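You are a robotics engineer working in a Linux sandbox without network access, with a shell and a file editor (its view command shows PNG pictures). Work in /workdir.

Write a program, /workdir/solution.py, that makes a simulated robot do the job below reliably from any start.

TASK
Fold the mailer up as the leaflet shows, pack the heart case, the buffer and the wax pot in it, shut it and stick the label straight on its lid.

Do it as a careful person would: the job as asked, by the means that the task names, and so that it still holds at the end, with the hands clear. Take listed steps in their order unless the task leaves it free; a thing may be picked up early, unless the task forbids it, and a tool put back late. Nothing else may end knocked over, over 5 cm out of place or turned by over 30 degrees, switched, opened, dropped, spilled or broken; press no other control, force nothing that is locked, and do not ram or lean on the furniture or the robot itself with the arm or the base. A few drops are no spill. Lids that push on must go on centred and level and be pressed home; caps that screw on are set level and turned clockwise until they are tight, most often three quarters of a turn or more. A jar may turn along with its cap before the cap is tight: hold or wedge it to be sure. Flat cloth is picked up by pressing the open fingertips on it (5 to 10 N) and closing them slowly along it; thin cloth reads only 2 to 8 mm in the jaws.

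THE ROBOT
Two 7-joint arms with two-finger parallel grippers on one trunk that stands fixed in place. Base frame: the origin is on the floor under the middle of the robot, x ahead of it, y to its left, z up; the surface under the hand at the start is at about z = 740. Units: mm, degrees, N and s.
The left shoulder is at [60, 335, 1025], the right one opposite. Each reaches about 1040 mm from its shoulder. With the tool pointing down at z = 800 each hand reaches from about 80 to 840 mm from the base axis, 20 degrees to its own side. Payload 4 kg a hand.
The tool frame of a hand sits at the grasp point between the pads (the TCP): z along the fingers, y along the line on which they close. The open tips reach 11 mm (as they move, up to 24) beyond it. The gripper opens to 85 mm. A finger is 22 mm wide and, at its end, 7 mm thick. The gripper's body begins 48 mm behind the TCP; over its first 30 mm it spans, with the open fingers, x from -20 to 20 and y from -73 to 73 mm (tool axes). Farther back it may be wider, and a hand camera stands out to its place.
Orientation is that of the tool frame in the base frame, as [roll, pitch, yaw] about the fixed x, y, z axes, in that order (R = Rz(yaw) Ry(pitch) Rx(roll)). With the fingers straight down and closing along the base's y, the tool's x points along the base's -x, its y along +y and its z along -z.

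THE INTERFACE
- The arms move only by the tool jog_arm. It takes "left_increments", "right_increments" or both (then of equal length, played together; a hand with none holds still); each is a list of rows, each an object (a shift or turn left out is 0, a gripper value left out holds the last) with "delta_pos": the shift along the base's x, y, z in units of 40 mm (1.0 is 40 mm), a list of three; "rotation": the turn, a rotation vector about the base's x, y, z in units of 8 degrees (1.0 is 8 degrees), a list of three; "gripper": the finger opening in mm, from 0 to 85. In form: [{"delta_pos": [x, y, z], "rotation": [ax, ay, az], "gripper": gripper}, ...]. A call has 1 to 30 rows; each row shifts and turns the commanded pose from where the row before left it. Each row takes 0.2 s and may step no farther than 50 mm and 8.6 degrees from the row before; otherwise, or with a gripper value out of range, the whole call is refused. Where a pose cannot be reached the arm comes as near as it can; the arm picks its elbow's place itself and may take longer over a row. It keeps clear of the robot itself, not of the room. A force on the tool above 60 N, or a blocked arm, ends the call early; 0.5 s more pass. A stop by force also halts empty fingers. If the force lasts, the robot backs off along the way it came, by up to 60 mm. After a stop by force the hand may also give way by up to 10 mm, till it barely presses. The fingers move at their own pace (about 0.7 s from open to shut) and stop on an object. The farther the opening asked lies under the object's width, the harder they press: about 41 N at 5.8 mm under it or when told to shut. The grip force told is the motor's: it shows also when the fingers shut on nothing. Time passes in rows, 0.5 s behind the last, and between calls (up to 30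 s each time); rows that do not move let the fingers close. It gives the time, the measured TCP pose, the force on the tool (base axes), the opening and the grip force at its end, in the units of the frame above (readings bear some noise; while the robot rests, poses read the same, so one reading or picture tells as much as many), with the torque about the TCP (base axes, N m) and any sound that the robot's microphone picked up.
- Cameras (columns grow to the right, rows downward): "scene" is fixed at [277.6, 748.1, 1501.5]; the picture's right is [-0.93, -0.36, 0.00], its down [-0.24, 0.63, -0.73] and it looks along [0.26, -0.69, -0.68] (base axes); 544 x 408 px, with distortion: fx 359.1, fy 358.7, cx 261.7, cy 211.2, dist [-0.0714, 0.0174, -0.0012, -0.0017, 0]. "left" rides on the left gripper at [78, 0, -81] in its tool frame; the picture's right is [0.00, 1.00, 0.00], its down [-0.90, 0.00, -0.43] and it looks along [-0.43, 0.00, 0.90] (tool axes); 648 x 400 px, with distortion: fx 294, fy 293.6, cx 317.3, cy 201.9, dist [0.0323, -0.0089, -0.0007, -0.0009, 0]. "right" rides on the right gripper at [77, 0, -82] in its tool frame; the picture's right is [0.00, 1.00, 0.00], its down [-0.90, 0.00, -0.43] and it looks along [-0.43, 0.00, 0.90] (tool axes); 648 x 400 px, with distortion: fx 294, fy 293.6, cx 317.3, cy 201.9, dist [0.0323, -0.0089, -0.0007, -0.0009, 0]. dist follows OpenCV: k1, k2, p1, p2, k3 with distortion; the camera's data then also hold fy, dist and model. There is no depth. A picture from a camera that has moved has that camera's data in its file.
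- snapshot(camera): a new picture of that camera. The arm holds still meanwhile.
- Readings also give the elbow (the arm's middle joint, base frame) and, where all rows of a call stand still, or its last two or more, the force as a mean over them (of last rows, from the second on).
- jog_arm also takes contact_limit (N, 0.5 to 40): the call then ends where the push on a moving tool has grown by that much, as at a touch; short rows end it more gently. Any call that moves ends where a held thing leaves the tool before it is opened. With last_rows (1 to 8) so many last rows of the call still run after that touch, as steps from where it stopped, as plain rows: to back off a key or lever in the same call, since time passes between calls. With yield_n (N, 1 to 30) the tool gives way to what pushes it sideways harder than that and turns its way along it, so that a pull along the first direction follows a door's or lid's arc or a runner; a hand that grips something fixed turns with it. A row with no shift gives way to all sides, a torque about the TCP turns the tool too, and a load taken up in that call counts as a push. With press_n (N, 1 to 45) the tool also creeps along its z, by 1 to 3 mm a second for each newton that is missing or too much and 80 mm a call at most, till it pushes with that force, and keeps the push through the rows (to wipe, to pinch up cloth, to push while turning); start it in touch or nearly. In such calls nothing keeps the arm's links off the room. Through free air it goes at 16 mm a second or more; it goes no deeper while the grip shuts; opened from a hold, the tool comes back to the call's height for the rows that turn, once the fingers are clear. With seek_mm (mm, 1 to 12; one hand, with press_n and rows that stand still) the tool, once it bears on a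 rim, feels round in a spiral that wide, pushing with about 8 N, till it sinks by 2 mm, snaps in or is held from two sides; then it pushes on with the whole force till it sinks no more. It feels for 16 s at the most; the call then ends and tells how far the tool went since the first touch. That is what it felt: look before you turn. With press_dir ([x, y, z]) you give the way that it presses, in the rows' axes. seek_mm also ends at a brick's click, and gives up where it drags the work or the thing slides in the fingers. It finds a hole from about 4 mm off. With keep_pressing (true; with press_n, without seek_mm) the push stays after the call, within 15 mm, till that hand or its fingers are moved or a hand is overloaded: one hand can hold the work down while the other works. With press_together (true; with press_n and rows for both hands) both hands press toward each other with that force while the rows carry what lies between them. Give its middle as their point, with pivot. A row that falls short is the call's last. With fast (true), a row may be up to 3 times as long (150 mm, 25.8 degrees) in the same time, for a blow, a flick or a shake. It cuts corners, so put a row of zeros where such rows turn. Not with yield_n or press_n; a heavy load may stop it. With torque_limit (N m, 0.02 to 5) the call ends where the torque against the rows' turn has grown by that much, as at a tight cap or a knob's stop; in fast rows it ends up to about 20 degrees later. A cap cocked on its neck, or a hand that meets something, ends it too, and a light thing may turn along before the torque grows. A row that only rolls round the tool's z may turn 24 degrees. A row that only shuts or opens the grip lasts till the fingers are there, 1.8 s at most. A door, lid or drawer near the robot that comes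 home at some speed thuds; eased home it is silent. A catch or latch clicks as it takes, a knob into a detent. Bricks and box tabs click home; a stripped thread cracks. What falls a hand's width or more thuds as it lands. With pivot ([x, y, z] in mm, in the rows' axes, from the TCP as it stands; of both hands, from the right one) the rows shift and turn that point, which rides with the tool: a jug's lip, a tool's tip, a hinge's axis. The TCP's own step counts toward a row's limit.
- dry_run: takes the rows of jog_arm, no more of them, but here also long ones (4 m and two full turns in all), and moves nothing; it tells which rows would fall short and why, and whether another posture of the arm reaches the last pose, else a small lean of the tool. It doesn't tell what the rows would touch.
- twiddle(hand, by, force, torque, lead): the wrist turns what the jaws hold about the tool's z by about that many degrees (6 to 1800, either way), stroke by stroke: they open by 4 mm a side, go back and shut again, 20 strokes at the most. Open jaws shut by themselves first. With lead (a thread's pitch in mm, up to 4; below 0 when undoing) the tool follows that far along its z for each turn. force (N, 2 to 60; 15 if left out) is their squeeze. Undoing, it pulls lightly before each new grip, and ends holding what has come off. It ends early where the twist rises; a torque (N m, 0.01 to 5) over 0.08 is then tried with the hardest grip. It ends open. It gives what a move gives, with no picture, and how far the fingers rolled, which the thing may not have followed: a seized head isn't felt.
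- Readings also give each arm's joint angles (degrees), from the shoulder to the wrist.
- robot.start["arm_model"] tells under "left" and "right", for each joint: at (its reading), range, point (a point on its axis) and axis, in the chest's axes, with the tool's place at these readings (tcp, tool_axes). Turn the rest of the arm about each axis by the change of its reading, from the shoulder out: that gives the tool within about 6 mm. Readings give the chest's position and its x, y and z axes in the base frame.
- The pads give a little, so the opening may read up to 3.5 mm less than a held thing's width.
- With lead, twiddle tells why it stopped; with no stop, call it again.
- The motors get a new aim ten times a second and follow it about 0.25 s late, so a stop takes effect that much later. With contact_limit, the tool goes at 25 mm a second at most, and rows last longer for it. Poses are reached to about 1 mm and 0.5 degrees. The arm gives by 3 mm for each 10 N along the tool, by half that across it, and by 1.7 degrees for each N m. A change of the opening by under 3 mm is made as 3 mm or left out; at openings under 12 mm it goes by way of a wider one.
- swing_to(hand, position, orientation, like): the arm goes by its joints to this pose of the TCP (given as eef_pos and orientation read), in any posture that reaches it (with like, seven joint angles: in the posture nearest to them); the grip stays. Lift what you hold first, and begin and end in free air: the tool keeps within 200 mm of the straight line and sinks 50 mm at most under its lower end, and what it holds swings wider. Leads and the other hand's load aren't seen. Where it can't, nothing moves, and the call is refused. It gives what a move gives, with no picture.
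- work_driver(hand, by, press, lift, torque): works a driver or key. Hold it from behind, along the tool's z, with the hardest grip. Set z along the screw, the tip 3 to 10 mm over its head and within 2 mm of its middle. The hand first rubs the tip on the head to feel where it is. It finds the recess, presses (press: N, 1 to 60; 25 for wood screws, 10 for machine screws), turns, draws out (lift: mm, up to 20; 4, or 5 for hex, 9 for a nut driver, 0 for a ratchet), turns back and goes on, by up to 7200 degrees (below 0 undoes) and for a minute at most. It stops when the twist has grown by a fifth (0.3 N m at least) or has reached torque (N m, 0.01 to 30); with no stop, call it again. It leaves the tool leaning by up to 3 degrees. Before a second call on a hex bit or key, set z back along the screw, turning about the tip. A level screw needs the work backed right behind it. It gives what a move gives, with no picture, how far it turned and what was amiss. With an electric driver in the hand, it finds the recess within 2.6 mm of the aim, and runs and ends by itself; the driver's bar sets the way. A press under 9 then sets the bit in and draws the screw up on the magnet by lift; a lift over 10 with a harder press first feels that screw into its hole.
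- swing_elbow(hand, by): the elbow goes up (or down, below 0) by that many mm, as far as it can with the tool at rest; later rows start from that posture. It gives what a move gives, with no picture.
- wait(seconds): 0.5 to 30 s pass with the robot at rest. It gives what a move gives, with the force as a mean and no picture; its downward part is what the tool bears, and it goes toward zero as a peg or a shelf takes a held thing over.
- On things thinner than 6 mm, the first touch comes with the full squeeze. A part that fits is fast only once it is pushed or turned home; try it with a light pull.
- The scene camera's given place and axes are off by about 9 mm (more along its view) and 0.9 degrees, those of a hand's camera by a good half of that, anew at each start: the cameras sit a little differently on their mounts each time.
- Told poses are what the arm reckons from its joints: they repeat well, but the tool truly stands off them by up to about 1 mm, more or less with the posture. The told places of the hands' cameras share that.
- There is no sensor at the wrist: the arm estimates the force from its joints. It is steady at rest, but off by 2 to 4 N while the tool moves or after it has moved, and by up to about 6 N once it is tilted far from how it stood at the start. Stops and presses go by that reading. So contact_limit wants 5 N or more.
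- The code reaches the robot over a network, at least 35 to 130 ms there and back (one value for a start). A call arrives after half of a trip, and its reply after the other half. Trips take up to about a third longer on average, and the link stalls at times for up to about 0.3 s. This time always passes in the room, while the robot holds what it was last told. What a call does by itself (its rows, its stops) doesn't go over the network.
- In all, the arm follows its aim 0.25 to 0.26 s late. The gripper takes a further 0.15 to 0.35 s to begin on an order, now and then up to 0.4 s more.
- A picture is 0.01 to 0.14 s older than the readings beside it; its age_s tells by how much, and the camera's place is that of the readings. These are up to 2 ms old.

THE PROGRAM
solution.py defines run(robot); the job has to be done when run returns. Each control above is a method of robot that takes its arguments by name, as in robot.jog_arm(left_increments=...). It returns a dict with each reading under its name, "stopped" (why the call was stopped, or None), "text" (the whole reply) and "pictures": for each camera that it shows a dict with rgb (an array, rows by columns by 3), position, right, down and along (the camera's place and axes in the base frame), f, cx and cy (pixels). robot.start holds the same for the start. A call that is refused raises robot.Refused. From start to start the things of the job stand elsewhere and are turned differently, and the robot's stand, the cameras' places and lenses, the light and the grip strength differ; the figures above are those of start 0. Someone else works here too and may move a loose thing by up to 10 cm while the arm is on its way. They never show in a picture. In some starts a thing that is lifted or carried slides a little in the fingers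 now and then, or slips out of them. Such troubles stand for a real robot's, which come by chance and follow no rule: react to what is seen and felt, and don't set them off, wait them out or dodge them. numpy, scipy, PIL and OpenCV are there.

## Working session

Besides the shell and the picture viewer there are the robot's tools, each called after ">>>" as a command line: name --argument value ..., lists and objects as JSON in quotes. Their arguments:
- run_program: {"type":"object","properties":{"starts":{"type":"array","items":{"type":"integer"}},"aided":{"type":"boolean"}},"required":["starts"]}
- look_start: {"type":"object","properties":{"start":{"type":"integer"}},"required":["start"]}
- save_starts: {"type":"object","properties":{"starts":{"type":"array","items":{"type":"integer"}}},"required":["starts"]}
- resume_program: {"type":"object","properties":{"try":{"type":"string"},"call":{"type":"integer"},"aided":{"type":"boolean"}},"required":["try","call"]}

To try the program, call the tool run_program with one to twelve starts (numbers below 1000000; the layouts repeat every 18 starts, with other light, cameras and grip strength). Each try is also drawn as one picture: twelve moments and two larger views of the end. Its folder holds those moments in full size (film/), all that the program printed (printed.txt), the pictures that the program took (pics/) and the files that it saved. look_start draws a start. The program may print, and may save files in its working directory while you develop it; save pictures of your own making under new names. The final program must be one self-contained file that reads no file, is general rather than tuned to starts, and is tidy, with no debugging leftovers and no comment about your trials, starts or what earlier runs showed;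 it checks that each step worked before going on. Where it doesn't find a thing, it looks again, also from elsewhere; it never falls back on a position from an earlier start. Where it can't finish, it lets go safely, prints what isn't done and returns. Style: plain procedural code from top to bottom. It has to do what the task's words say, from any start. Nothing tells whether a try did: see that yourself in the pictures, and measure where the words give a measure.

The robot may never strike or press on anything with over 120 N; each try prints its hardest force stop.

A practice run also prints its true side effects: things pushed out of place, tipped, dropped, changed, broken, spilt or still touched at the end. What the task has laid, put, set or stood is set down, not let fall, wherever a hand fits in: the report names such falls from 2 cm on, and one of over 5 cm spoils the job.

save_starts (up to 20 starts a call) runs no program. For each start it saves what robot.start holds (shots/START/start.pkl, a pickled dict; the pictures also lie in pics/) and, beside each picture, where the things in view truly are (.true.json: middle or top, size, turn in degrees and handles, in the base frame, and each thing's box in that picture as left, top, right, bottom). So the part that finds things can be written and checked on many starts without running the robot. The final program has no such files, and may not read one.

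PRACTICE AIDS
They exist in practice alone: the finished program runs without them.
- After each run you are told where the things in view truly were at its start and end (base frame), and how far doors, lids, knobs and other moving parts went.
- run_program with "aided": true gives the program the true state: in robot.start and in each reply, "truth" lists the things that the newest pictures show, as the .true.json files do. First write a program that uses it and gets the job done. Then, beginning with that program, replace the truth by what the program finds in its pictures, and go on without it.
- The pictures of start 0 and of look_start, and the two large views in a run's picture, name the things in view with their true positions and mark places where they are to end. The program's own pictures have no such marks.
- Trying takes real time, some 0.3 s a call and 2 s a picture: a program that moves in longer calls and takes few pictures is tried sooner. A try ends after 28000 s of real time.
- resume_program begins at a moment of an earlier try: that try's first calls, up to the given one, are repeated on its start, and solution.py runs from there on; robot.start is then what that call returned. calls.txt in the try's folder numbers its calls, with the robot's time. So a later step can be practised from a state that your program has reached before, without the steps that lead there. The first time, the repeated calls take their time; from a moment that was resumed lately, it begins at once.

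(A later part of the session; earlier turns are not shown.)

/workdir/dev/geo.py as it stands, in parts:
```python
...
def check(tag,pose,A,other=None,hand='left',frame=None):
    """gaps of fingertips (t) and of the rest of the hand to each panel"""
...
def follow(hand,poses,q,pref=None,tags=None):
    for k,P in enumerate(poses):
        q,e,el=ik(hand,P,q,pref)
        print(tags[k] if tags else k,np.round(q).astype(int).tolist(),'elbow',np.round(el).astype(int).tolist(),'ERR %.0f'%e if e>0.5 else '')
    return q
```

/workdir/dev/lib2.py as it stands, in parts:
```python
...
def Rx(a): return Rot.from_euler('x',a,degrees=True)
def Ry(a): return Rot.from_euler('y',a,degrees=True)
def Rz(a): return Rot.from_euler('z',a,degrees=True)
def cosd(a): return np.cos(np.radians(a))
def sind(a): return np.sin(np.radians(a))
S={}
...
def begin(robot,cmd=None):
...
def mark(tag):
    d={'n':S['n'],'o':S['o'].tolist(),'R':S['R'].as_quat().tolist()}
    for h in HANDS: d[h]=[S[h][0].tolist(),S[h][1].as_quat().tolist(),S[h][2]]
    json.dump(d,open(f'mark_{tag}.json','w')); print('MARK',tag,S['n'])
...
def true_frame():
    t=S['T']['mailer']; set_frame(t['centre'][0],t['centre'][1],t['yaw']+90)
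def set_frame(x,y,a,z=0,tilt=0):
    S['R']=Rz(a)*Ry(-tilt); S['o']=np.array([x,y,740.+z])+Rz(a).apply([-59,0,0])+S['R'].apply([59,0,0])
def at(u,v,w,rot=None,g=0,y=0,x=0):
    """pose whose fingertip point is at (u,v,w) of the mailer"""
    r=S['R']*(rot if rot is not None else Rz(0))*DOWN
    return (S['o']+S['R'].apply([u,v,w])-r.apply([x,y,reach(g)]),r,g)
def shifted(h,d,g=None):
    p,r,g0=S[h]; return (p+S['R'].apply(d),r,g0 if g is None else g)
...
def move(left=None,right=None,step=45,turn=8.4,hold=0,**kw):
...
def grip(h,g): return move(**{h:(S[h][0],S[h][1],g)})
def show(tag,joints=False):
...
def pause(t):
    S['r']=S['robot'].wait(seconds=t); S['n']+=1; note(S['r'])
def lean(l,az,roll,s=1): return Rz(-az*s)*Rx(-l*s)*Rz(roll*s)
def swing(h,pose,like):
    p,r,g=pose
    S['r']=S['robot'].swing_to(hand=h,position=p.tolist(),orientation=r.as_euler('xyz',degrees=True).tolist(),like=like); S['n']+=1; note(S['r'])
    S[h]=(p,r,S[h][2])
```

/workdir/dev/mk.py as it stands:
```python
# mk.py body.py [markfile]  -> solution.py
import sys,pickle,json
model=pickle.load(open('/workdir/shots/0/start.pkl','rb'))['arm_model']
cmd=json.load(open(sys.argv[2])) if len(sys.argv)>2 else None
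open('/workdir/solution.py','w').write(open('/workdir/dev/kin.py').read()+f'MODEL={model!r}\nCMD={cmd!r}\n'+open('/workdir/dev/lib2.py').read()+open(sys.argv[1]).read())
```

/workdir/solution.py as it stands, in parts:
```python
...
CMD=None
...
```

```bash
cd /workdir; cat dev/s2.py; cat dev/kin.py; cat dev/geo.py; cat dev/last.sh; cat dev/mont.py
```

```text
def front_wall():
    G=50; Y=G/2+3.5; V=0
    LR=lean(45,0,180)
    swing('left',at(45,120,200,lean(30,0,180)),[0,45,-15,90,10,50,-30])
    move(left=[at(45,45,110,LR),at(45,42,16,LR)],right=[at(-155,V,100,g=G),at(-155,V,12,g=G)])
    move(left=at(35,43,-12,LR),right=at(-152,V,0,Rz(-5),g=G),step=9); show('down',1)
    move(right=[at(-135,V+Y,0,Rz(-5),g=G,y=Y)],step=4)
    move(right=[at(-140,V-Y,0,Rz(-5)*Rx(10),g=G,y=-Y),at(-134,V-Y,0.3,Rz(5)*Rx(10),g=G,y=-Y)],turn=3); show('yaw')
    move(right=[at(u,V-Y,w,Rz(5)*Rx(10),g=G,y=-Y) for u,w in [(-131,14),(-120,30)]]+[at(u,V,w,g=G) for u,w in [(-100,48),(-70,58),(-48,56),(-30,47),(-17,33)]],step=14,hold=8); show('lift')
    move(right=[at(u,V,w,g=G) for u,w in [(-48,56),(-90,65)]],step=30); show('free')
GRIP=(-59,-25,40,Rz(-90))
def drag(x,y,a):
    move(left=[shifted('left',[0,10,40]),at(60,230,150,lean(50,0,110))],right=[at(-85,-10,105,g=50),at(-64,-25,105,Rz(-90),g=50)])
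    move(right=at(-64,-25,42,Rz(-90),g=50),step=30)
    move(right=at(*GRIP),hold=2); show('grip',1)
    set_frame(x,y,a,z=2); p2=at(*GRIP); set_frame(x,y,a)
    move(right=[p2,at(*GRIP)],step=20,turn=5); show('dragged',1)
    grip('right',40)
    move(right=[at(-62,-25,100,Rz(-90),g=40),at(-72,0,95,g=50)]); show('off',1)
def backpush(th,d=56,v=72,off=12):
    return at(59+d*cosd(th)+off*sind(th),v,1.35+d*sind(th)-off*cosd(th),lean(np.interp(th,[45,100],[68,55]),np.interp(th,[45,90],[8,20]),np.clip(120-th,55,90)))
def seesaw():
    G=50
    rim=lambda f:at(-59-73*cosd(f),0,3.5+73*sind(f),g=G)
    U=lean(68,5,90)
    move(left=at(100,180,38,U),right=at(-74,0,82,g=G))
    move(right=[rim(f) for f in(78,60,45,30,15,0)],step=20); show('tipped',1)
    move(left=[at(100,72,40,U)],step=40); show('under',1)
    HR=Ry(-28)
    move(right=[rim(f) for f in(15,30,45)]+[at(-100,-10,85,g=40)],step=25); show('released')
    move(right=[at(-45,-50,85,HR,g=40),at(-24,-50,28,HR,g=40)]); show('over')
    move(right=at(-24,-50,-8,HR,g=40),left=backpush(45),step=10); show('pressed',1)
def back_wall():
    for th in(75,100,125,148):
        move(left=[backpush(th-12),backpush(th)],step=15); show(f'back{th}')
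    pause(6); show('held',1)
    move(left=[backpush(th) for th in(120,100,75)],step=25); show('free')
def run(robot):
    begin(robot,CMD); true_frame()
    try:
        front_wall(); mark('front'); true_frame()
        drag(490,-20,0); true_frame(); mark('dragged')
        seesaw(); mark('under')
        back_wall(); mark('back')
    except Halt: pass
    print('real',time.time()-S['t0'])
import numpy as np
from scipy.spatial.transform import Rotation as Rot
def rotm(ax,a):
    K=np.array([[0,-ax[2],ax[1]],[ax[2],0,-ax[0]],[-ax[1],ax[0],0]]);return np.eye(3)+np.sin(a)*K+(1-np.cos(a))*K@K
def fk(m,q,chest=np.array([0,0,1025.])):
    R=np.eye(3);t=np.zeros(3);pts=[];axs=[]
    for a0,p,ax,a in zip(m['at'],m['point'],m['axis'],q):
        p=R@np.array(p)+t; ax=R@(np.array(ax)/np.linalg.norm(ax)); pts.append(p+chest);axs.append(ax)
        r=rotm(ax,np.radians(a-a0)); R=r@R; t=r@(t-p)+p
    return np.array(pts),np.array(axs),R@np.array(m['tcp'])+t+chest,R@np.array(m['tool_axes']).T
def reach_(g): return np.sqrt(57**2-(g/2-6)**2)-32.7
def hand_spheres(g):
    """(x,y,z,r) in the tool frame"""
    t=reach_(g);s=[]
    for sg in(-1,1):
        for z in(4,12,20,28,36):
            for x in(-7,0,7): s.append((x,sg*(g/2+3.5),t-z,4))
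            if z>4:
                for x in(-5,5): s.append((x,sg*(g/2+8),t-z,5))
        a=np.array([sg*(g/2+25),t-52]); b=np.array([sg*(55+8*g/85),-65-25*g/85]); c=np.array([sg*(g/2+10),t-45]); d=np.array([sg*13,-80])
        for f in np.linspace(0,1,5):
            for x in(-9,9):
                p=a+(b-a)*f; s.append((x,p[0],p[1],9))
                p=c+(d-c)*f; s.append((x*1.3,p[0],p[1],7))
    s+=[(0,y,-70,19) for y in(-15,15)]+[(0,y,-88,19) for y in(-23,0,23)]
    s+=[(0,0,-z,40) for z in(135,160,185,210,235,260,285)]+[(x,y,-112,10) for x,y in[(28,0),(-28,0),(20,20),(20,-20),(-20,20),(-20,-20),(0,28),(0,-28)]]
    s+=[(-48,y,-z,11) for y in(-10,10) for z in(96,115)]
    s+=[(84,0,-101,19),(62,0,-115,7),(48,0,-121,7)]+[(62,y,-158,19) for y in(-28,0,28)]
    return np.array(s,float)
def arm_spheres(pts):
    s=[]
    for i,j,r in[(1,3,48),(3,5,44)]:
        for f in np.linspace(0,1,9): s.append((*(pts[i]+(pts[j]-pts[i])*f),r+(8 if f in(0,1) else 0)))
    return np.array(s)
def spheres(m,q,g,p=None,R=None):
    pts,_,p0,R0=fk(m,q)
    if p is None: p,R=p0,R0
    h=hand_spheres(g); h[:,:3]=h[:,:3]@R.T+p
    return h,arm_spheres(pts)
def gap(a,b):
    return (np.linalg.norm(a[:,None,:3]-b[None,:,:3],axis=2)-a[:,None,3]-b[None,:,3]).min()
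def clearance(model,r):
    o={}
    for h in('left','right'):
        o[h]=spheres(model[h],r[h+'_joint angles'],r[h+'_opening'],np.array(r[h+'_eef_pos']),Rot.from_euler('xyz',r[h+'_orientation'],degrees=True).as_matrix())
    L,R=o['left'],o['right']
    return gap(L[0],R[0]),min(gap(L[1],R[1]),gap(L[0],R[1]),gap(L[1],R[0]))
import sys; sys.path.insert(0,'/workdir/dev')
from kin import *
import cv2
exec(open('/workdir/dev/lib2.py').read())
def mirror(P): return [(u,-v) for u,v in P]
def sym(P): return P+mirror(P)[::-1]
PAN={'floor':(None,None,sym([(-59,98),(59,98)])),
 'front':('floor',((-59,0),(0,1)),sym([(-59,94.5),(-134,94.5)])),
 'back':('floor',((59,0),(0,-1)),sym([(59,94.5),(134,94.5)])),
 'lid':('back',((134,0),(0,-1)),sym([(134,87),(248,87)])),
 'flap':('lid',((248,0),(0,-1)),sym([(248,81),(305,81),(317,69)]))}
for s,n in((1,'L'),(-1,'R')):
    m=(lambda P:P) if s>0 else mirror
    PAN['fe'+n]=('front',((0,95*s),(s,0)),m([(-61,95),(-61,149),(-120,149),(-130,139),(-130,95)]))
    PAN['be'+n]=('back',((0,95*s),(s,0)),m([(61,95),(61,149),(120,149),(130,139),(130,95)]))
    PAN['wing'+n]=('lid',((0,87*s),(s,0)),m([(140,87),(148,112),(165,136),(187,151),(220,151),(242,87)]))
    PAN['out'+n]=('floor',((0,98*s),(s,0)),m([(-59,98),(59,98),(59,173),(-59,173)]))
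    PAN['top'+n]=('out'+n,((0,173*s),(s,0)),m([(-57,173),(57,173),(57,180),(-57,180)]))
    PAN['in'+n]=('top'+n,((0,180*s),(s,0)),m([(-55,180),(55,180),(52,250),(-52,250)]))
def place(name,P,A):
    P=np.c_[P,np.full(len(P),1.35)]
    while PAN[name][0]:
        (p,ax)=PAN[name][1]; p=np.array([*p,1.35])
        P=Rot.from_rotvec(np.array([*ax,0.])*A.get(name,0),degrees=True).apply(P-p)+p
        name=PAN[name][0]
    return P
def fill(poly,d=4):
    poly=np.array(poly,np.float32); lo,hi=poly.min(0),poly.max(0)
    G=np.array([(u,v) for u in np.arange(lo[0],hi[0],d) for v in np.arange(lo[1],hi[1],d)])
    G=G[[cv2.pointPolygonTest(poly,(float(u),float(v)),False)>=0 for u,v in G]]
    E=np.vstack([np.linspace(a,b,int(np.linalg.norm(b-a)/2)+2) for a,b in zip(poly,np.roll(poly,1,0))])
    return np.vstack([G,E])
PTS={n:fill(PAN[n][2]) for n in PAN}
def hs(pose):
    p,r,g=pose; h=hand_spheres(g); h[:,:3]=r.apply(h[:,:3])+p; return h
def check(tag,pose,A,other=None,hand='left',frame=None):
    """gaps of fingertips (t) and of the rest of the hand to each panel"""
    h=hs(pose); loc=hand_spheres(pose[2]); tipmask=loc[:,2]>reach(pose[2])-14
    s=f'{tag}:'
    for n in PAN:
        P=S['R'].apply(place(n,PTS[n],A))+S['o']
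        d=(np.linalg.norm(h[:,None,:3]-P[None],axis=2).min(1)-h[:,3]-1.35)
        a,b=d[tipmask].min(),d[~tipmask].min()
        if min(a,b)<7:
            k=np.where(~tipmask)[0][d[~tipmask].argmin()]
            s+=f' {n} t{a:.0f}/{b:.0f}'+(f'@{(loc[k,:3]*[1,1,-1]+[0,0,reach(pose[2])]).round().astype(int).tolist()}'.replace(' ','') if b<4 else '')
    low=(h[~tipmask,2]-h[~tipmask,3]).min()-740
    w=pose[0]-pose[1].apply([0,0,310]); sh=np.array([60,335 if hand=='left' else -335,1025])
    s+=f' | low {low:.0f} wrist {np.linalg.norm(w-sh):.0f}'
    if other is not None: s+=f' other {gap(h,hs(other)):.0f}'
    print(s)
import pickle
ARM=pickle.load(open('/workdir/shots/0/start.pkl','rb'))['arm_model']
LO=np.array([r[0] for r in ARM['left']['range']]); HI=np.array([r[1] for r in ARM['left']['range']])
def ik(hand,pose,q,pref=None,it=60):
    q=np.array(q,float); p1,r1=pose[0],pose[1]
    for i in range(it):
        pts,axs,p,R=fk(ARM[hand],q)
        e=np.r_[(p1-p)/300,(r1*Rot.from_matrix(R).inv()).as_rotvec()]
        J=np.vstack([np.cross(axs,p-pts).T/300,axs.T])
        W=np.where((q>=HI-1e-6)|(q<=LO+1e-6),0.05,1.0)
        Jw=J*W; Ji=(Jw.T@np.linalg.inv(Jw@Jw.T+1e-4*np.eye(6)))*W[:,None]
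        dq=Ji@e
        if pref is not None and i<it-8: dq+=(np.eye(7)-Ji@J)@np.radians(np.array(pref)-q)*0.2
        dq*=min(1,0.3/(abs(dq).max()+1e-9)); q=np.clip(q+np.degrees(dq),LO,HI)
        if pref is None and np.linalg.norm(e)<1e-4: break
    return q,np.linalg.norm(e[:3])*300+np.degrees(np.linalg.norm(e[3:])),pts[3]
def follow(hand,poses,q,pref=None,tags=None):
    for k,P in enumerate(poses):
        q,e,el=ik(hand,P,q,pref)
        print(tags[k] if tags else k,np.round(q).astype(int).tolist(),'elbow',np.round(el).astype(int).tolist(),'ERR %.0f'%e if e>0.5 else '')
    return q
ls -d /workdir/runs/* | tail -1
import sys,glob
from PIL import Image, ImageDraw
# usage: mont.py out cols scale files...
out,cols,scale=sys.argv[1],int(sys.argv[2]),float(sys.argv[3])
fs=sys.argv[4:]
ims=[]
for f in fs:
    im=Image.open(f).convert('RGB')
    if f.endswith('left.png') or f.endswith('right.png'): im=im.rotate(180)
    im=im.resize((int(im.size[0]*scale),int(im.size[1]*scale)),Image.LANCZOS)
    ImageDraw.Draw(im).text((3,3),f.split('/')[-1],fill=(255,255,0))
    ims.append(im)
w=max(i.size[0] for i in ims);h=max(i.size[1] for i in ims)
M=Image.new('RGB',(w*cols,h*((len(ims)+cols-1)//cols)))
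for i,im in enumerate(ims): M.paste(im,((i%cols)*w,(i//cols)*h))
M.save(out)
```

```bash
cd /workdir; cat runs/017_start0/printed.txt; ls runs/017_start0; cat runs/017_start0/calls.txt | cut -c1-200; cat shots/0/pics/000_scene.true.json 2>/dev/null | head -c 5000 || ls shots/0 shots/0/pics
```

```text
#3 t13 down: L[40.8,42.1,6.0] g0.0 F[2,3,25] R[-152.2,0.4,0.0] g50.4 F[-2,0,1] gap 124/233
      [-11, 71, -42, 76, -8, 46, 14][449, 414, 1163] [30, 47, -28, 102, 33, 39, 82][329, -180, 1312]
      [517, -25, 741] -16.0 0 
#5 t17 yaw: L[41.3,42.2,6.0] g0.0 F[4,2,24] R[-145.4,-1.6,5.1] g50.4 F[-13,-3,5] gap 127/243
      [517, -25, 741] -16.0 0 fw=7
#6 t22 lift: L[43.9,43.0,6.1] g0.0 F[7,2,22] R[-21.7,2.8,36.5] g50.4 F[-9,2,10] gap 29/186
      [521, -27, 741] -14.0 0 fw=142 lfe=-16 rfe=-16
#7 t23 free: L[43.9,43.0,6.1] g0.0 F[7,2,23] R[-90.1,0.5,65.7] g50.4 F[-1,1,1] gap 85/200
      [521, -27, 741] -14.0 0 fw=76 lfe=-2 rfe=-2
MARK front 7
#10 t30 grip: L[59.5,230.2,150.3] g0.0 F[0,2,-4] R[-59.3,-24.4,40.5] g2.9 F[0,0,1] gap 183/274
      [-29, 73, -63, 55, 9, 80, 75][404, 534, 1155] [28, 42, -14, 95, 13, 44, 28][313, -205, 1337]
      [520, -25, 742] -14.0 0 fw=90 lfe=-2 rfe=-2
#11 t31 dragged: L[144.4,201.8,150.2] g0.0 F[1,2,-4] R[-59.2,-25.2,40.5] g2.9 F[0,0,1] gap 224/299
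      [-29, 73, -63, 55, 9, 80, 75][404, 534, 1155] [26, 40, -18, 101, 17, 42, 37][306, -217, 1347]
      [489, -19, 742] 0.0 0 fw=90 lfe=-2 rfe=-2
#13 t35 off: L[144.2,201.8,150.3] g0.0 F[1,2,-3] R[-71.8,0.6,95.0] g49.9 F[-1,1,1] gap 238/304
      [-30, 73, -63, 55, 9, 80, 75][404, 534, 1156] [15, 42, -42, 96, 33, 55, 111][330, -266, 1341]
      [489, -19, 742] 0.0 0 fw=76 lfe=-2 rfe=-2
MARK dragged 13
#15 t39 tipped: L[99.5,180.1,38.8] g0.0 F[3,3,-4] R[-132.4,-0.1,3.9] g49.9 F[-1,1,4] gap 243/325
      [-43, 93, -69, 74, 11, 59, 102][362, 623, 1010] [23, 46, -34, 109, 41, 38, 96][339, -217, 1319]
      [490, -19, 759] 0.0 17 fw=17
#16 t41 under: L[99.6,73.5,40.3] g0.0 F[4,2,-5] R[-132.6,0.1,4.6] g49.9 F[-1,2,3] gap 183/262
      [-34, 93, -70, 78, 10, 46, 98][404, 572, 1010] [23, 46, -35, 109, 41, 38, 96][339, -217, 1319]
      [489, -39, 742] -7.0 1 bw=-1 fw=2
#17 t43 released: L[99.5,73.4,40.4] g0.0 F[4,2,-4] R[-101.0,-10.1,86.0] g40.0 F[0,0,3] gap 179/298
      [489, -39, 742] -7.0 0 fw=27
#18 t45 over: L[99.6,73.4,40.3] g0.0 F[4,2,-5] R[-23.8,-49.7,27.9] g40.0 F[-1,-1,1] gap 146/314
      [489, -39, 742] -7.0 0 fw=27
#19 t48 pressed: L[106.6,73.0,33.8] g0.0 F[2,2,-3] R[-23.5,-49.8,7.4] g39.6 F[-5,-2,35] gap 151/308
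      [-32, 96, -73, 72, 15, 53, 111][412, 558, 989] [44, 41, -4, 124, 104, 24, 32][264, -141, 1341]
      [489, -39, 741] -7.0 0 fw=27
MARK under 19
#20 t49 back75: L[85.2,73.0,52.9] g0.0 F[3,2,-4] R[-23.4,-49.6,7.3] g41.6 F[-4,-2,33] gap 131/272
      [489, -39, 741] -7.0 0 fw=27
#21 t50 back100: L[61.1,72.7,59.1] g0.0 F[2,1,-5] R[-23.4,-49.6,7.3] g41.6 F[-4,-2,33] gap 112/245
      [489, -39, 741] -7.0 0 fw=27
#22 t52 back125: L[36.4,71.6,54.0] g0.0 F[2,0,-4] R[-23.4,-49.5,7.3] g41.6 F[-4,-2,34] gap 93/230
      [489, -39, 741] -7.0 0 fw=27
#23 t54 back148: L[17.8,73.1,41.5] g0.0 F[2,0,-4] R[-23.4,-49.5,7.3] g41.6 F[-4,-2,34] gap 82/224
      [489, -39, 741] -7.0 0 fw=27
#24 t60 held: L[18.1,73.3,41.8] g0.0 F[2,1,-4] R[-23.1,-49.5,7.3] g41.6 F[-4,-2,33] gap 82/224
      [-30, 87, -73, 84, 27, 55, 120][417, 552, 1054] [44, 41, -4, 124, 104, 24, 32][264, -141, 1341]
      [489, -39, 741] -7.0 0 fw=27
#25 t62 free: L[85.3,72.1,53.3] g0.0 F[1,2,-6] R[-23.2,-49.5,7.3] g41.6 F[-5,-2,34] gap 130/271
      [489, -39, 741] -7.0 0 fw=27
MARK back 25
real 136.18877696990967
calls.txt
film
film.png
mark_back.json
mark_dragged.json
mark_front.json
mark_under.json
pics
printed.txt
solution.py
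1 8.5 s swing_to
2 11.8 s jog_arm
3 13.4 s jog_arm
4 14.7 s jog_arm
5 16.9 s jog_arm
6 22.1 s jog_arm
7 23.4 s jog_arm
8 26.4 s jog_arm
9 27.6 s jog_arm
10 29.5 s jog_arm
11 30.9 s jog_arm
12 32.2 s jog_arm
13 35.4 s jog_arm
14 37.3 s jog_arm
15 39.3 s jog_arm
16 41.2 s jog_arm
17 42.8 s jog_arm
18 44.7 s jog_arm
19 47.5 s jog_arm
20 49.0 s jog_arm
21 50.0 s jog_arm
22 51.8 s jog_arm
23 53.5 s jog_arm
24 60.1 s wait
25 61.6 s jog_arm
{"time_s": 0.0, "things": [{"name": "mailer", "centre": [517.0, -25.0, 741.0], "size": [196.0, 118.0, 3.0], "yaw": -106.0, "tilt": 0, "foot_top_z": [740.0, 743.0], "box": [246, 186, 313, 238]}, {"name": "heart case", "centre": [440.0, 416.0, 748.0], "size": [90.0, 56.0, 16.0], "yaw": 170.0, "tilt": 0, "foot_top_z": [740.0, 756.0], "box": [227, 325, 275, 368]}, {"name": "mailer inside", "top": [520.0, -26.0, 743.0], "size": [152.0, 91.0], "yaw": -106.0}, {"name": "buffer", "centre": [646.0, 325.0, 748.0], "size": [70.0, 40.0, 16.0], "yaw": 115.0, "tilt": 0, "foot_top_z": [740.0, 756.0], "box": [178, 274, 197, 302]}, {"name": "wax pot", "centre": [730.0, 192.0, 748.0], "size": [50.0, 50.0, 17.0], "yaw": 25.0, "tilt": 0, "foot_top_z": [740.0, 757.0], "box": [174, 233, 193, 249]}, {"name": "label", "centre": [691.0, -386.0, 815.0], "size": [100.0, 91.0, 0.0], "yaw": -65.0, "tilt": 0, "foot_top_z": [814.0, 816.0], "box": [253, 116, 269, 130]}, {"name": "mailer right outer wall", "centre": [478.0, -155.0, 741.0], "moves": "turns", "axis": [-0.96, 0.28, 0.0], "pivot": [489.0, -119.0, 741.0], "now": -0.0, "shut_open": [90.0, 0.0], "box": [282, 176, 325, 201]}, {"name": "mailer right wall top", "centre": [467.0, -194.0, 741.0], "moves": "turns", "axis": [-0.96, 0.28, 0.0], "pivot": [468.0, -191.0, 741.0], "now": 0.0, "shut_open": [90.0, 0.0], "box":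 [296, 175, 325, 187]}, {"name": "mailer right back ear", "centre": [573.0, -168.0, 741.0], "handles": [[564.0, -187.0, 741.0]], "moves": "turns", "axis": [-0.96, 0.28, 0.0], "pivot": [583.0, -143.0, 741.0], "now": 0.0, "shut_open": [90.0, 0.0], "box": [264, 172, 284, 186]}, {"name": "mailer right inner wall", "centre": [455.0, -233.0, 741.0], "handles": [[447.0, -261.0, 741.0]], "moves": "turns", "axis": [-0.96, 0.28, 0.0], "pivot": [466.0, -198.0, 741.0], "now": 0.0, "shut_open": [90.0, 0.0], "box": [296, 164, 335, 186]}, {"name": "mailer right front ear", "centre": [391.0, -114.0, 741.0], "handles": [[389.0, -135.0, 741.0]], "moves": "turns", "axis": [-0.96, 0.28, 0.0], "pivot": [396.0, -88.0, 741.0], "now": -0.0, "shut_open": [90.0, 0.0], "box": [313, 192, 336, 210]}, {"name": "mailer back wall", "centre": [609.0, -52.0, 741.0], "moves": "turns", "axis": [-0.28, -0.96, 0.0], "pivot": [573.0, -42.0, 741.0], "now": -0.0, "shut_open": [90.0, 0.0], "box": [227, 178, 281, 220]}, {"name": "mailer right lid wing", "centre": [667.0, -189.0, 741.0], "handles": [[669.0, -221.0, 741.0]], "moves": "turns", "axis": [-0.96, 0.28, 0.0], "pivot": [674.0, -162.0, 741.0], "now": 0.0, "shut_open": [90.0, 0.0], "box": [238, 161, 264, 179]}, {"name": "mailer left front ear", "centre": [460.0, 119.0, 741.0], "handles": [[469.0, 137.0, 741.0]], "moves": "turns", "axis": [0.96, -0.28, 0.0], "pivot": [450.0, 94.0, 741.0], "now": -0.0, "shut_open": [90.0, 0.0], "box": [269, 237, 299, 259]}, {"name": "mailer front wall", "centre": [424.0, 2.0, 741.0], "moves": "turns", "axis": [0.28, 0.96, 0.0], "pivot": [460.0, -8.0, 741.0], "now": -0.0, "shut_open": [90.0, 0.0], "box": [278, 200, 334, 250]}, {"name": "mailer lid", "centre": [700.0, -79.0, 741.0], "moves": "turns", "axis": [-0.28, -0.96, 0.0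], "pivot": [645.0, -63.0, 741.0], "now": -0.0, "shut_open": [90.0, 0.0], "box": [202, 167, 262, 209]}]}
```

View /workdir/start0/pics/000_scene.png

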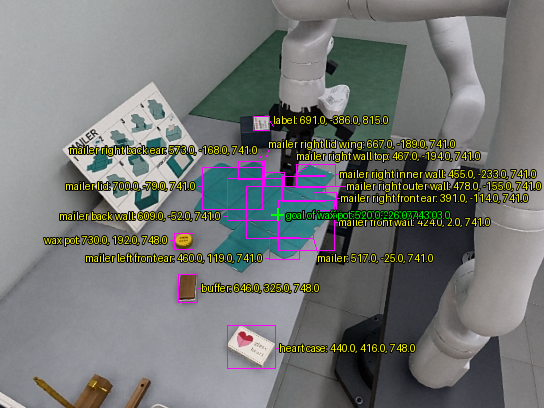

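```bash
cd /workdir; cat > dev/s3.py <<'EOF'
def front_wall():
    G=50; Y=G/2+3.5; V=0
    LR=lean(45,0,180)
    swing('left',at(45,120,200,lean(30,0,180)),[0,45,-15,90,10,50,-30])
    move(left=[at(45,45,110,LR),at(45,42,16,LR)],right=[at(-155,V,100,g=G),at(-155,V,12,g=G)])
    move(left=at(35,43,-12,LR),right=at(-152,V,0,Rz(-5),g=G),step=9); show('down',1)
    move(right=[at(-135,V+Y,0,Rz(-5),g=G,y=Y)],step=4)
    move(right=[at(-140,V-Y,0,Rz(-5)*Rx(10),g=G,y=-Y),at(-134,V-Y,0.3,Rz(5)*Rx(10),g=G,y=-Y)],turn=3); show('yaw')
    move(right=[at(u,V-Y,w,Rz(5)*Rx(10),g=G,y=-Y) for u,w in [(-131,14),(-120,30)]]+[at(u,V,w,g=G) for u,w in [(-100,48),(-70,58),(-48,56),(-30,47),(-17,33)]],step=14,hold=8); show('lift')
    move(right=[at(u,V,w,g=G) for u,w in [(-48,56),(-90,65)]],step=30); show('free')
GRIP=(-59,-25,40,Rz(-90))
def drag(x,y,a):
    move(left=[shifted('left',[0,10,40]),at(150,130,130,lean(45,0,180))],right=[at(-85,-10,105,g=50),at(-64,-25,105,Rz(-90),g=50)])
    move(right=at(-64,-25,42,Rz(-90),g=50),step=30)
    move(right=at(*GRIP),hold=2); show('grip',1)
    set_frame(x,y,a,z=2); p2=at(*GRIP); set_frame(x,y,a)
    move(right=[p2,at(*GRIP)],step=20,turn=5); show('dragged',1)
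def carry(f,t,d):
    return at(59-(118+d)*cosd(f)+38.65*sind(t),-25,1.35+(118+d)*sind(f)+38.65*cosd(t),Ry(t)*Rz(-90))
def back_wall():
    LR=lean(45,0,180)
    move(left=[at(228,60,80,LR),at(228,58,16,LR)])
    move(left=at(228,55,-4,LR),step=9); show('pinned',1)
    move(right=[carry(f,f/15,f/40) for f in(15,30,45,60,75,90)],step=25); show('90',1)
    move(right=[carry(f,f/15,2) for f in(105,120,135)],step=25); show('135',1)
    move(right=[carry(f,f/15,2) for f in(145,153)],step=25); show('153',1)
    pause(6); show('held')
    move(right=[carry(f,f/15,2) for f in(135,120,105,90)],step=25); show('90',1)
    move(left=[at(228,75,40,LR),at(200,230,110,LR)]); show('L off')
    move(right=[carry(f,0,-1) for f in(80,65,50)],step=25); show('50')
    move(right=[carry(f,0,-1) for f in(35,20)]+[at(*GRIP)],step=25); show('0',1)
    grip('right',40); show('open')
def run(robot):
    begin(robot,CMD); true_frame()
    try:
        drag(490,-20,0); mark('dragged')
        back_wall(); mark('back')
    except Halt: pass
    print('real',time.time()-S['t0'])
EOF
python dev/mk.py dev/s3.py runs/017_start0/mark_front.json
```

```text
(no output)
```

>>> resume_program --try "017_start0" --call 7 --aided true

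```text
start 0: the program ran to its end; ended at 55 s after 15 calls; force stops 0; side effects: pk box front is still touched; picture: runs/018_start0/film.png
truly, at the start (base frame, mm): mailer middle [517.0, -25.0, 741.0], turned -106.0 degrees; heart case middle [440.0, 416.0, 748.0], turned 170.0 degrees; mailer inside top [520.0, -26.0, 743.0], turned -106.0 degrees; buffer middle [646.0, 325.0, 748.0], turned 115.0 degrees; wax pot middle [730.0, 192.0, 748.0], turned 25.0 degrees; label middle [691.0, -386.0, 815.0], turned -65.0 degrees; mailer right outer wall middle [478.0, -155.0, 741.0], turned to -0.0 degrees (shut 90.0, open 0.0); mailer right wall top middle [467.0, -194.0, 741.0], turned to 0.0 degrees (shut 90.0, open 0.0); mailer right back ear middle [573.0, -168.0, 741.0], turned to 0.0 degrees (shut 90.0, open 0.0); mailer right inner wall middle [455.0, -233.0, 741.0], turned to 0.0 degrees (shut 90.0, open 0.0); mailer right front ear middle [391.0, -114.0, 741.0], turned to -0.0 degrees (shut 90.0, open 0.0); mailer back wall middle [609.0, -52.0, 741.0], turned to -0.0 degrees (shut 90.0, open 0.0); mailer right lid wing middle [667.0, -189.0, 741.0], turned to 0.0 degrees (shut 90.0, open 0.0); mailer left front ear middle [460.0, 119.0, 741.0], turned to -0.0 degrees (shut 90.0, open 0.0); mailer front wall middle [424.0, 2.0, 741.0], turned to -0.0 degrees (shut 90.0, open 0.0); mailer lid middle [700.0, -79.0, 741.0], turned to -0.0 degrees (shut 90.0, open 0.0)
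truly, at the end (base frame, mm): mailer middle [527.0, -19.0, 754.0], turned -90.0 degrees; heart case middle [440.0, 416.0, 748.0], turned 170.0 degrees; mailer inside top [531.0, -19.0, 754.0], turned -90.0 degrees; buffer middle [646.0, 325.0, 748.0], turned 115.0 degrees; wax pot middle [730.0, 192.0, 748.0], turned 25.0 degrees; label middle [691.0, -386.0, 815.0], turned -65.0 degrees; mailer front wall middle [440.0, -19.0, 789.0], turned to 26.1 degrees (shut 90.0, open 0.0); mailer right front ear middle [440.0, -140.0, 788.0], turned to -1.4 degrees (shut 90.0, open 0.0); mailer left lid wing middle [663.0, 96.0, 848.0], turned to 0.6 degrees (shut 90.0, open 0.0); mailer left front ear middle [440.0, 103.0, 788.0], turned to -1.3 degrees (shut 90.0, open 0.0); mailer right outer wall middle [527.0, -155.0, 754.0], turned to 0.1 degrees (shut 90.0, open 0.0); mailer left back ear middle [607.0, 103.0, 770.0], turned to 0.2 degrees (shut 90.0, open 0.0); mailer back wall middle [608.0, -19.0, 772.0], turned to 64.3 degrees (shut 90.0, open 0.0); mailer right wall top middle [527.0, -196.0, 754.0], turned to -0.1 degrees (shut 90.0, open 0.0); mailer left outer wall middle [527.0, 117.0, 754.0], turned to 0.0 degrees (shut 90.0, open 0.0); mailer left inner wall middle [527.0, 198.0, 754.0], turned to -0.0 degrees (shut 90.0, open 0.0)
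truly, parts that move: mailer right outer wall turns from 90 (shut) to 0 (open) degrees: -0 at the start, -2.3 to 0.1 on the way, 0.1 at the end; mailer right wall top turns from 90 (shut) to 0 (open) degrees: 0 at the start, -0.2 to 0 on the way, -0.1 at the end; mailer right back ear turns from 90 (shut) to 0 (open) degrees: 0 at the start, 0 to 0 on the way, 0 at the end; mailer right inner wall turns from 90 (shut) to 0 (open) degrees: 0 at the start, 0 to 0 on the way, 0 at the end; mailer right front ear turns from 90 (shut) to 0 (open) degrees: -0 at the start, -15.7 to -0 on the way, -1.4 at the end; mailer back wall turns from 90 (shut) to 0 (open) degrees: -0 at the start, -0 to 139.8 on the way, 64.3 at the end; mailer right lid wing turns from 90 (shut) to 0 (open) degrees: 0 at the start, 0 to 0 on the way, 0 at the end; mailer left front ear turns from 90 (shut) to 0 (open) degrees: -0 at the start, -15.7 to -0 on the way, -1.3 at the end
14.0 0 fw=90 lfe=-2 rfe=-2
#11 t31 dragged: L[207.1,82.1,129.9] g0.0 F[1,2,-3] R[-58.9,-24.9,40.8] g2.9 F[0,1,1] gap 215/268
      [-6, 72, -39, 35, -8, 82, 6][457, 378, 1156] [26, 40, -18, 100, 17, 42, 37][306, -217, 1347]
      [489, -19, 742] 0.0 0 fw=90 lfe=-2 rfe=-2
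MARK dragged 11
#13 t34 pinned: L[228.1,55.0,6.1] g0.0 F[-3,8,10] R[-58.5,-25.1,40.7] g2.9 F[1,1,0] gap 219/283
      [-6, 76, -32, 51, -18, 55, 8][464, 381, 1131] [26, 40, -18, 100, 17, 42, 37][306, -217, 1347]
      [490, -19, 742] 0.0 0 fw=90 lfe=-2 rfe=-2
#14 t36 90: L[233.6,56.1,6.1] g0.0 F[5,5,7] R[60.4,-26.6,162.3] g2.9 F[-4,-4,3] gap 174/214
      [-6, 76, -32, 51, -18, 54, 8][464, 381, 1130] [19, 47, -21, 60, 12, 80, 54][353, -238, 1313]
      [550, -20, 805] 0.0 85 bw=81 fw=12 lfe=-2 lid=4 rfe=-2
#15 t38 135: L[233.5,56.1,6.1] g0.0 F[5,5,8] R[150.1,-26.6,128.6] g2.9 F[1,0,4] gap 107/173
      [-6, 76, -32, 51, -18, 54, 8][464, 381, 1130] [20, 65, -19, 27, 13, 97, 61][420, -204, 1202]
      [594, -20, 786] 0.0 131 bw=131 fw=-32 lfe=-2 rfe=-2
#16 t39 153: L[233.6,56.1,6.1] g0.0 F[5,5,7] R[176.2,-26.9,112.2] g2.9 F[4,0,22] gap 94/168
      [-6, 76, -32, 51, -18, 54, 8][464, 381, 1130] [22, 76, -18, 5, 13, 107, 65][439, -180, 1130]
      [608, -20, 785] 0.0 151 bw=139 fw=-51 lbe=-2 lfe=-1 low=-2 lid=11 rfe=-2 row=-2
#17 t46 held: L[233.2,56.0,6.2] g0.0 F[5,5,7] R[177.0,-26.7,111.7] g2.9 F[5,0,21] gap 93/167
      [608, -20, 785] 0.0 152 bw=140 fw=-53 lbe=-3 lfe=-1 low=-2 lid=12 rfe=-1 row=-2
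#18 t48 90: L[232.2,55.9,5.8] g0.0 F[3,6,8] R[62.7,-25.6,160.3] g3.3 F[0,1,2] gap 172/213
      [-6, 76, -32, 51, -18, 54, 8][464, 381, 1130] [19, 47, -20, 61, 12, 79, 53][350, -236, 1315]
      [551, -19, 803] 0.0 87 bw=85 fw=8 lfe=-1 low=-1 lid=2 rfe=-1
#19 t50 L off: L[199.1,229.1,110.8] g0.0 F[2,0,-5] R[62.7,-25.7,160.3] g2.9 F[0,0,2] gap 210/346
      [550, -19, 803] 0.0 88 bw=86 fw=8 lfe=-1 low=-1 rfe=-1
#20 t52 50: L[199.6,229.8,110.4] g0.0 F[2,0,-5] R[-16.3,-24.8,131.0] g2.9 F[-2,2,4] gap 260/369
      [511, -18, 787] 0.0 50 bw=63 fw=40 lfe=-1 rfe=-1
#21 t53 0: L[199.6,229.8,110.4] g0.0 F[2,1,-5] R[-59.7,-25.2,41.3] g2.9 F[-1,0,1] gap 283/348
      [-23, 64, -32, 58, -17, 69, 13][404, 484, 1212] [26, 40, -18, 100, 17, 42, 38][306, -218, 1347]
      [489, -19, 742] 0.0 0 bw=63 fw=90 lfe=-1 lid=2 rfe=-1
#22 t55 open: L[199.6,229.8,110.5] g0.0 F[2,0,-5] R[-59.8,-25.2,41.9] g40.0 F[-1,1,1] gap 283/347
      [527, -19, 754] 0.0 12 bw=64 fw=26 lfe=-1 rfe=-1
MARK back 22
real 104.60199117660522
```

```bash
cd /workdir; cat > dev/g3.py <<'EOF'
exec(open('/workdir/dev/geo.py').read())
set_frame(490,-20,0)
def rolled(rho,pv=-149):
    R0,o0=S['R'],S['o']; p=np.array([0,pv,3.35])
    S['R']=R0*Rx(rho); S['o']=o0+R0.apply(p-Rx(rho).apply(p)); return R0,o0
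def backpush(th,l,az,roll,d=60,v=74,off=12,dv=0):
    return at(59+d*cosd(th)+off*sind(th),v+dv,1.35+d*sind(th)-off*cosd(th),lean(l,az,roll))
q=[0,45,-15,90,10,50,-30]
for l,az,roll in[(58,18,75),(58,18,180),(58,18,140),(50,15,180),(62,15,90)]:
    print('--',l,az,roll)
    P=backpush(30,l,az,roll)
    for rho in(15,20,25):
        R0,o0=rolled(rho); check(f'rho{rho}',P,{'front':90}); S['R'],S['o']=R0,o0
    for th in(30,45,60,90,120,150):
        check(f'th{th}',backpush(th,l,az,roll),{'front':90,'back':th,'lid':min(0,115-th)})
    follow('left',[backpush(th,l,az,roll) for th in(30,90,150)],[-30,87,-73,84,27,55,120 if roll<100 else 30])
EOF
python dev/g3.py
```

```text
-- 58 18 75
rho15: beL t26/1@[12,12,89] wingL t27/-8@[-9,-55,89] | low 21 wrist 641
rho20: wingL t45/0@[9,-55,89] | low 21 wrist 641
rho25: | low 21 wrist 641
th30: back t-5/-4@[7,-4,20] lid t-0/-3@[7,-4,20] beL t4/-7@[-9,25,52] wingL t7/-7@[-12,-12,74] | low 21 wrist 641
th45: back t-4/-4@[7,4,28] lid t1/-1@[7,-4,20] beL t4/-8@[-9,25,52] wingL t8/-19@[0,-15,94] | low 35 wrist 632
th60: back t-4/-3@[5,8,20] lid t2/-1@[7,4,20] beL t4/-9@[-9,25,52] wingL t9/-5@[0,0,112] | low 47 wrist 620
th90: back t-0/2@[5,8,20] lid t2/3@[5,8,20] beL t5/-2@[-9,32,61] wingL t8/-4@[9,25,52] | low 61 wrist 590
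th120: back t4/8 lid t6/10 beL t6/6 wingL t9/3@[9,40,70] | low 59 wrist 559
th150: back t3/10 beL t7/10 wingL t11/6 | low 41 wrist 535
0 [-22, 91, -71, 58, 19, 67, 111] elbow [447, 497, 1023] 
1 [-27, 86, -71, 73, 18, 60, 107] elbow [428, 531, 1061] 
2 [-32, 86, -70, 86, 20, 51, 106] elbow [411, 560, 1060] 
-- 58 18 180
rho15: back t21/4 beL t25/-9@[-9,25,52] wingL t26/-6@[84,0,125] | low 12 wrist 641
rho20: beL t44/-6@[-9,40,70] wingL t45/4 | low 12 wrist 641
rho25: beL t64/1@[-9,55,89] | low 12 wrist 641
th30: back t-5/-5@[0,4,28] lid t-1/-5@[5,8,20] beL t5/-8@[-12,-10,45] wingL t7/-5@[12,-12,74] | low 12 wrist 641
th45: back t-5/-4@[-5,8,20] lid t1/-3@[-5,8,20] beL t5/-5@[-12,-10,45] wingL t7/-6@[12,11,60] | low 27 wrist 632
th60: back t-3/-4@[-5,8,20] lid t-1/-4@[-5,8,20] beL t5/-1@[-12,-10,45] wingL t6/-20@[0,15,94] | low 39 wrist 620
th90: back t1/5 lid t3/5 beL t6/6 wingL t7/3@[-9,25,52] | low 53 wrist 590
th120: back t2/9 lid t7/12 beL t7/9 | low 51 wrist 559
th150: back t3/10 beL t7/10 | low 33 wrist 535
0 [-21, 89, -67, 58, 14, 67, 9] elbow [448, 492, 1035] 
1 [-27, 84, -68, 73, 13, 60, 5] elbow [429, 526, 1075] 
2 [-31, 84, -66, 86, 15, 50, 4] elbow [413, 554, 1076] 
-- 58 18 140
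rho15: beL t24/-10@[9,25,52] | low 18 wrist 641
rho20: beL t43/-8@[9,48,80] | low 18 wrist 641
rho25: wingL t65/-14@[84,0,125] | low 18 wrist 641
th30: back t-5/-4@[-5,8,20] lid t0/-4@[7,4,20] beL t4/-4@[-7,4,28] wingL t8/-8@[0,-15,94] | low 18 wrist 641
th45: back t-4/-5@[5,8,20] lid t-1/-5@[5,8,20] beL t4/-5@[-5,8,28] wingL t7/-7@[0,-15,94] | low 33 wrist 632
th60: back t-4/-3@[-5,8,20] lid t-1/-1@[5,8,20] beL t4/-3@[-5,8,28] wingL t6/-14@[0,15,94] | low 45 wrist 620
th90: back t-0/2@[-5,8,20] lid t2/3@[-5,8,20] beL t5/3@[-5,8,20] wingL t7/-9@[9,55,89] | low 59 wrist 590
th120: back t2/9 lid t6/10 | low 57 wrist 559
th150: back t3/12 | low 39 wrist 535
0 [-23, 94, -77, 58, 26, 69, 42] elbow [444, 502, 1002] 
1 [-28, 89, -77, 73, 26, 62, 37] elbow [426, 538, 1036] 
2 [-33, 90, -75, 86, 28, 53, 34] elbow [407, 568, 1032] 
-- 50 15 180
rho15: back t20/2@[9,25,52] beL t24/-5@[-12,12,74] wingL t26/2@[84,0,125] | low 23 wrist 616
rho20: back t39/6 beL t44/-7@[0,15,94] wingL t44/-9@[84,0,125] | low 23 wrist 616
rho25: beL t64/-9@[-9,55,89] | low 23 wrist 616
th30: back t-4/-5@[5,8,20] lid t-2/-5@[5,8,20] beL t5/-7@[-9,-25,52] wingL t8/-6@[12,-11,60] | low 23 wrist 616
th45: back t-4/-4@[-7,4,20] lid t0/-4@[5,8,28] beL t5/-4@[-7,-4,28] wingL t8/-7@[12,-12,89] | low 37 wrist 608
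th60: back t-3/-5@[-5,8,20] lid t-1/-6@[-5,8,20] beL t5/-1@[-12,-10,45] wingL t7/-13@[0,0,112] | low 49 wrist 597
th90: back t0/3@[-7,4,20] lid t2/3@[-7,4,20] beL t6/5 wingL t7/-1@[-9,25,52] | low 63 wrist 568
th120: back t2/9 lid t6/11 beL t7/9 | low 61 wrist 537
th150: back t4/12 | low 43 wrist 511
0 [-21, 83, -63, 66, 17, 58, 2] elbow [445, 490, 1082] 
1 [-26, 77, -64, 78, 16, 53, -2] elbow [425, 515, 1125] 
2 [-29, 76, -63, 92, 17, 43, -3] elbow [411, 537, 1130] 
-- 62 15 90
rho15: beL t27/3@[12,12,74] wingL t28/-5@[9,-55,89] | low 20 wrist 632
rho20: | low 20 wrist 632
rho25: | low 20 wrist 632
th30: back t-5/-4@[5,8,20] lid t1/-3@[7,-4,20] beL t5/-6@[-12,11,60] wingL t7/-9@[0,-15,94] | low 20 wrist 632
th45: back t-4/-5@[5,8,20] lid t3/-1@[7,4,20] beL t4/-4@[5,8,28] wingL t8/-12@[0,-15,94] | low 34 wrist 623
th60: back t-3/-3@[5,8,20] lid t2/-0@[7,4,20] beL t4/-4@[-9,25,52] wingL t8/-4@[12,10,45] | low 47 wrist 611
th90: back t1/2@[5,8,20] lid t2/3@[5,8,20] beL t4/-5@[-9,25,52] wingL t7/-8@[9,25,52] | low 61 wrist 581
th120: back t3/6 lid t6/10 beL t5/3@[-9,25,52] wingL t9/-1@[9,48,80] | low 59 wrist 550
th150: back t2/9 beL t6/9 wingL t11/1@[9,48,80] | low 41 wrist 527
0 [-24, 92, -68, 61, 13, 64, 100] elbow [440, 511, 1018] 
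1 [-29, 87, -69, 75, 12, 56, 96] elbow [421, 544, 1056] 
2 [-34, 87, -67, 88, 14, 47, 96] elbow [403, 572, 1054] 
```

```bash
cd /workdir; cat > dev/s4.py <<'EOF'
def turned(pose,pivot,rot):
    p,r,g=pose; c=S['o']+S['R'].apply(pivot); q=S['R']*rot*S['R'].inv()
    return (c+q.apply(p-c),q*r,g)
def holder(t=0,rho=0):
    p=turned(at(-59,-25,40,Rz(-90)),[-59,0,1.35],Ry(t))
    return turned(p,[0,-149,3.35],Rx(rho))
def backpush(th,d=60,v=74,off=13,dv=0):
    l=np.interp(th,[30,100],[62,52]); az=np.interp(th,[30,90],[15,20]); roll=np.interp(th,[30,90],[90,70])
    return at(59+d*cosd(th)+off*sind(th),v+dv,1.35+d*sind(th)-off*cosd(th),lean(l,az,roll))
def back_wall():
    move(left=[at(130,220,110,lean(55,10,120)),backpush(30,dv=140)],right=holder()); show('ready',1)
    move(right=holder(0,22),step=20,turn=4); show('rolled',1)
    move(left=backpush(30),step=30); show('under',1)
    move(right=holder(10,0),step=15,turn=3); show('flat',1)
    move(left=[backpush(45),backpush(60)],step=15); show('60')
    move(left=[backpush(70),backpush(80)],right=holder(0),step=15); show('80')
    move(left=[backpush(90),backpush(105)],right=holder(-10),step=15); show('105')
    move(left=[backpush(120),backpush(135),backpush(152)],right=holder(-25),step=15); show('152',1)
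    pause(6); show('held',1)
    move(left=[backpush(th) for th in(130,110,90,80)],step=25); show('free')
    move(left=[backpush(80,dv=110,off=25)],right=holder(0)); show('away')
def run(robot):
    begin(robot,CMD)
    try:
        back_wall(); mark('back')
    except Halt: pass
    print('real',time.time()-S['t0'])
EOF
python dev/mk.py dev/s4.py runs/018_start0/mark_dragged.json
```

```text
(no output)
```

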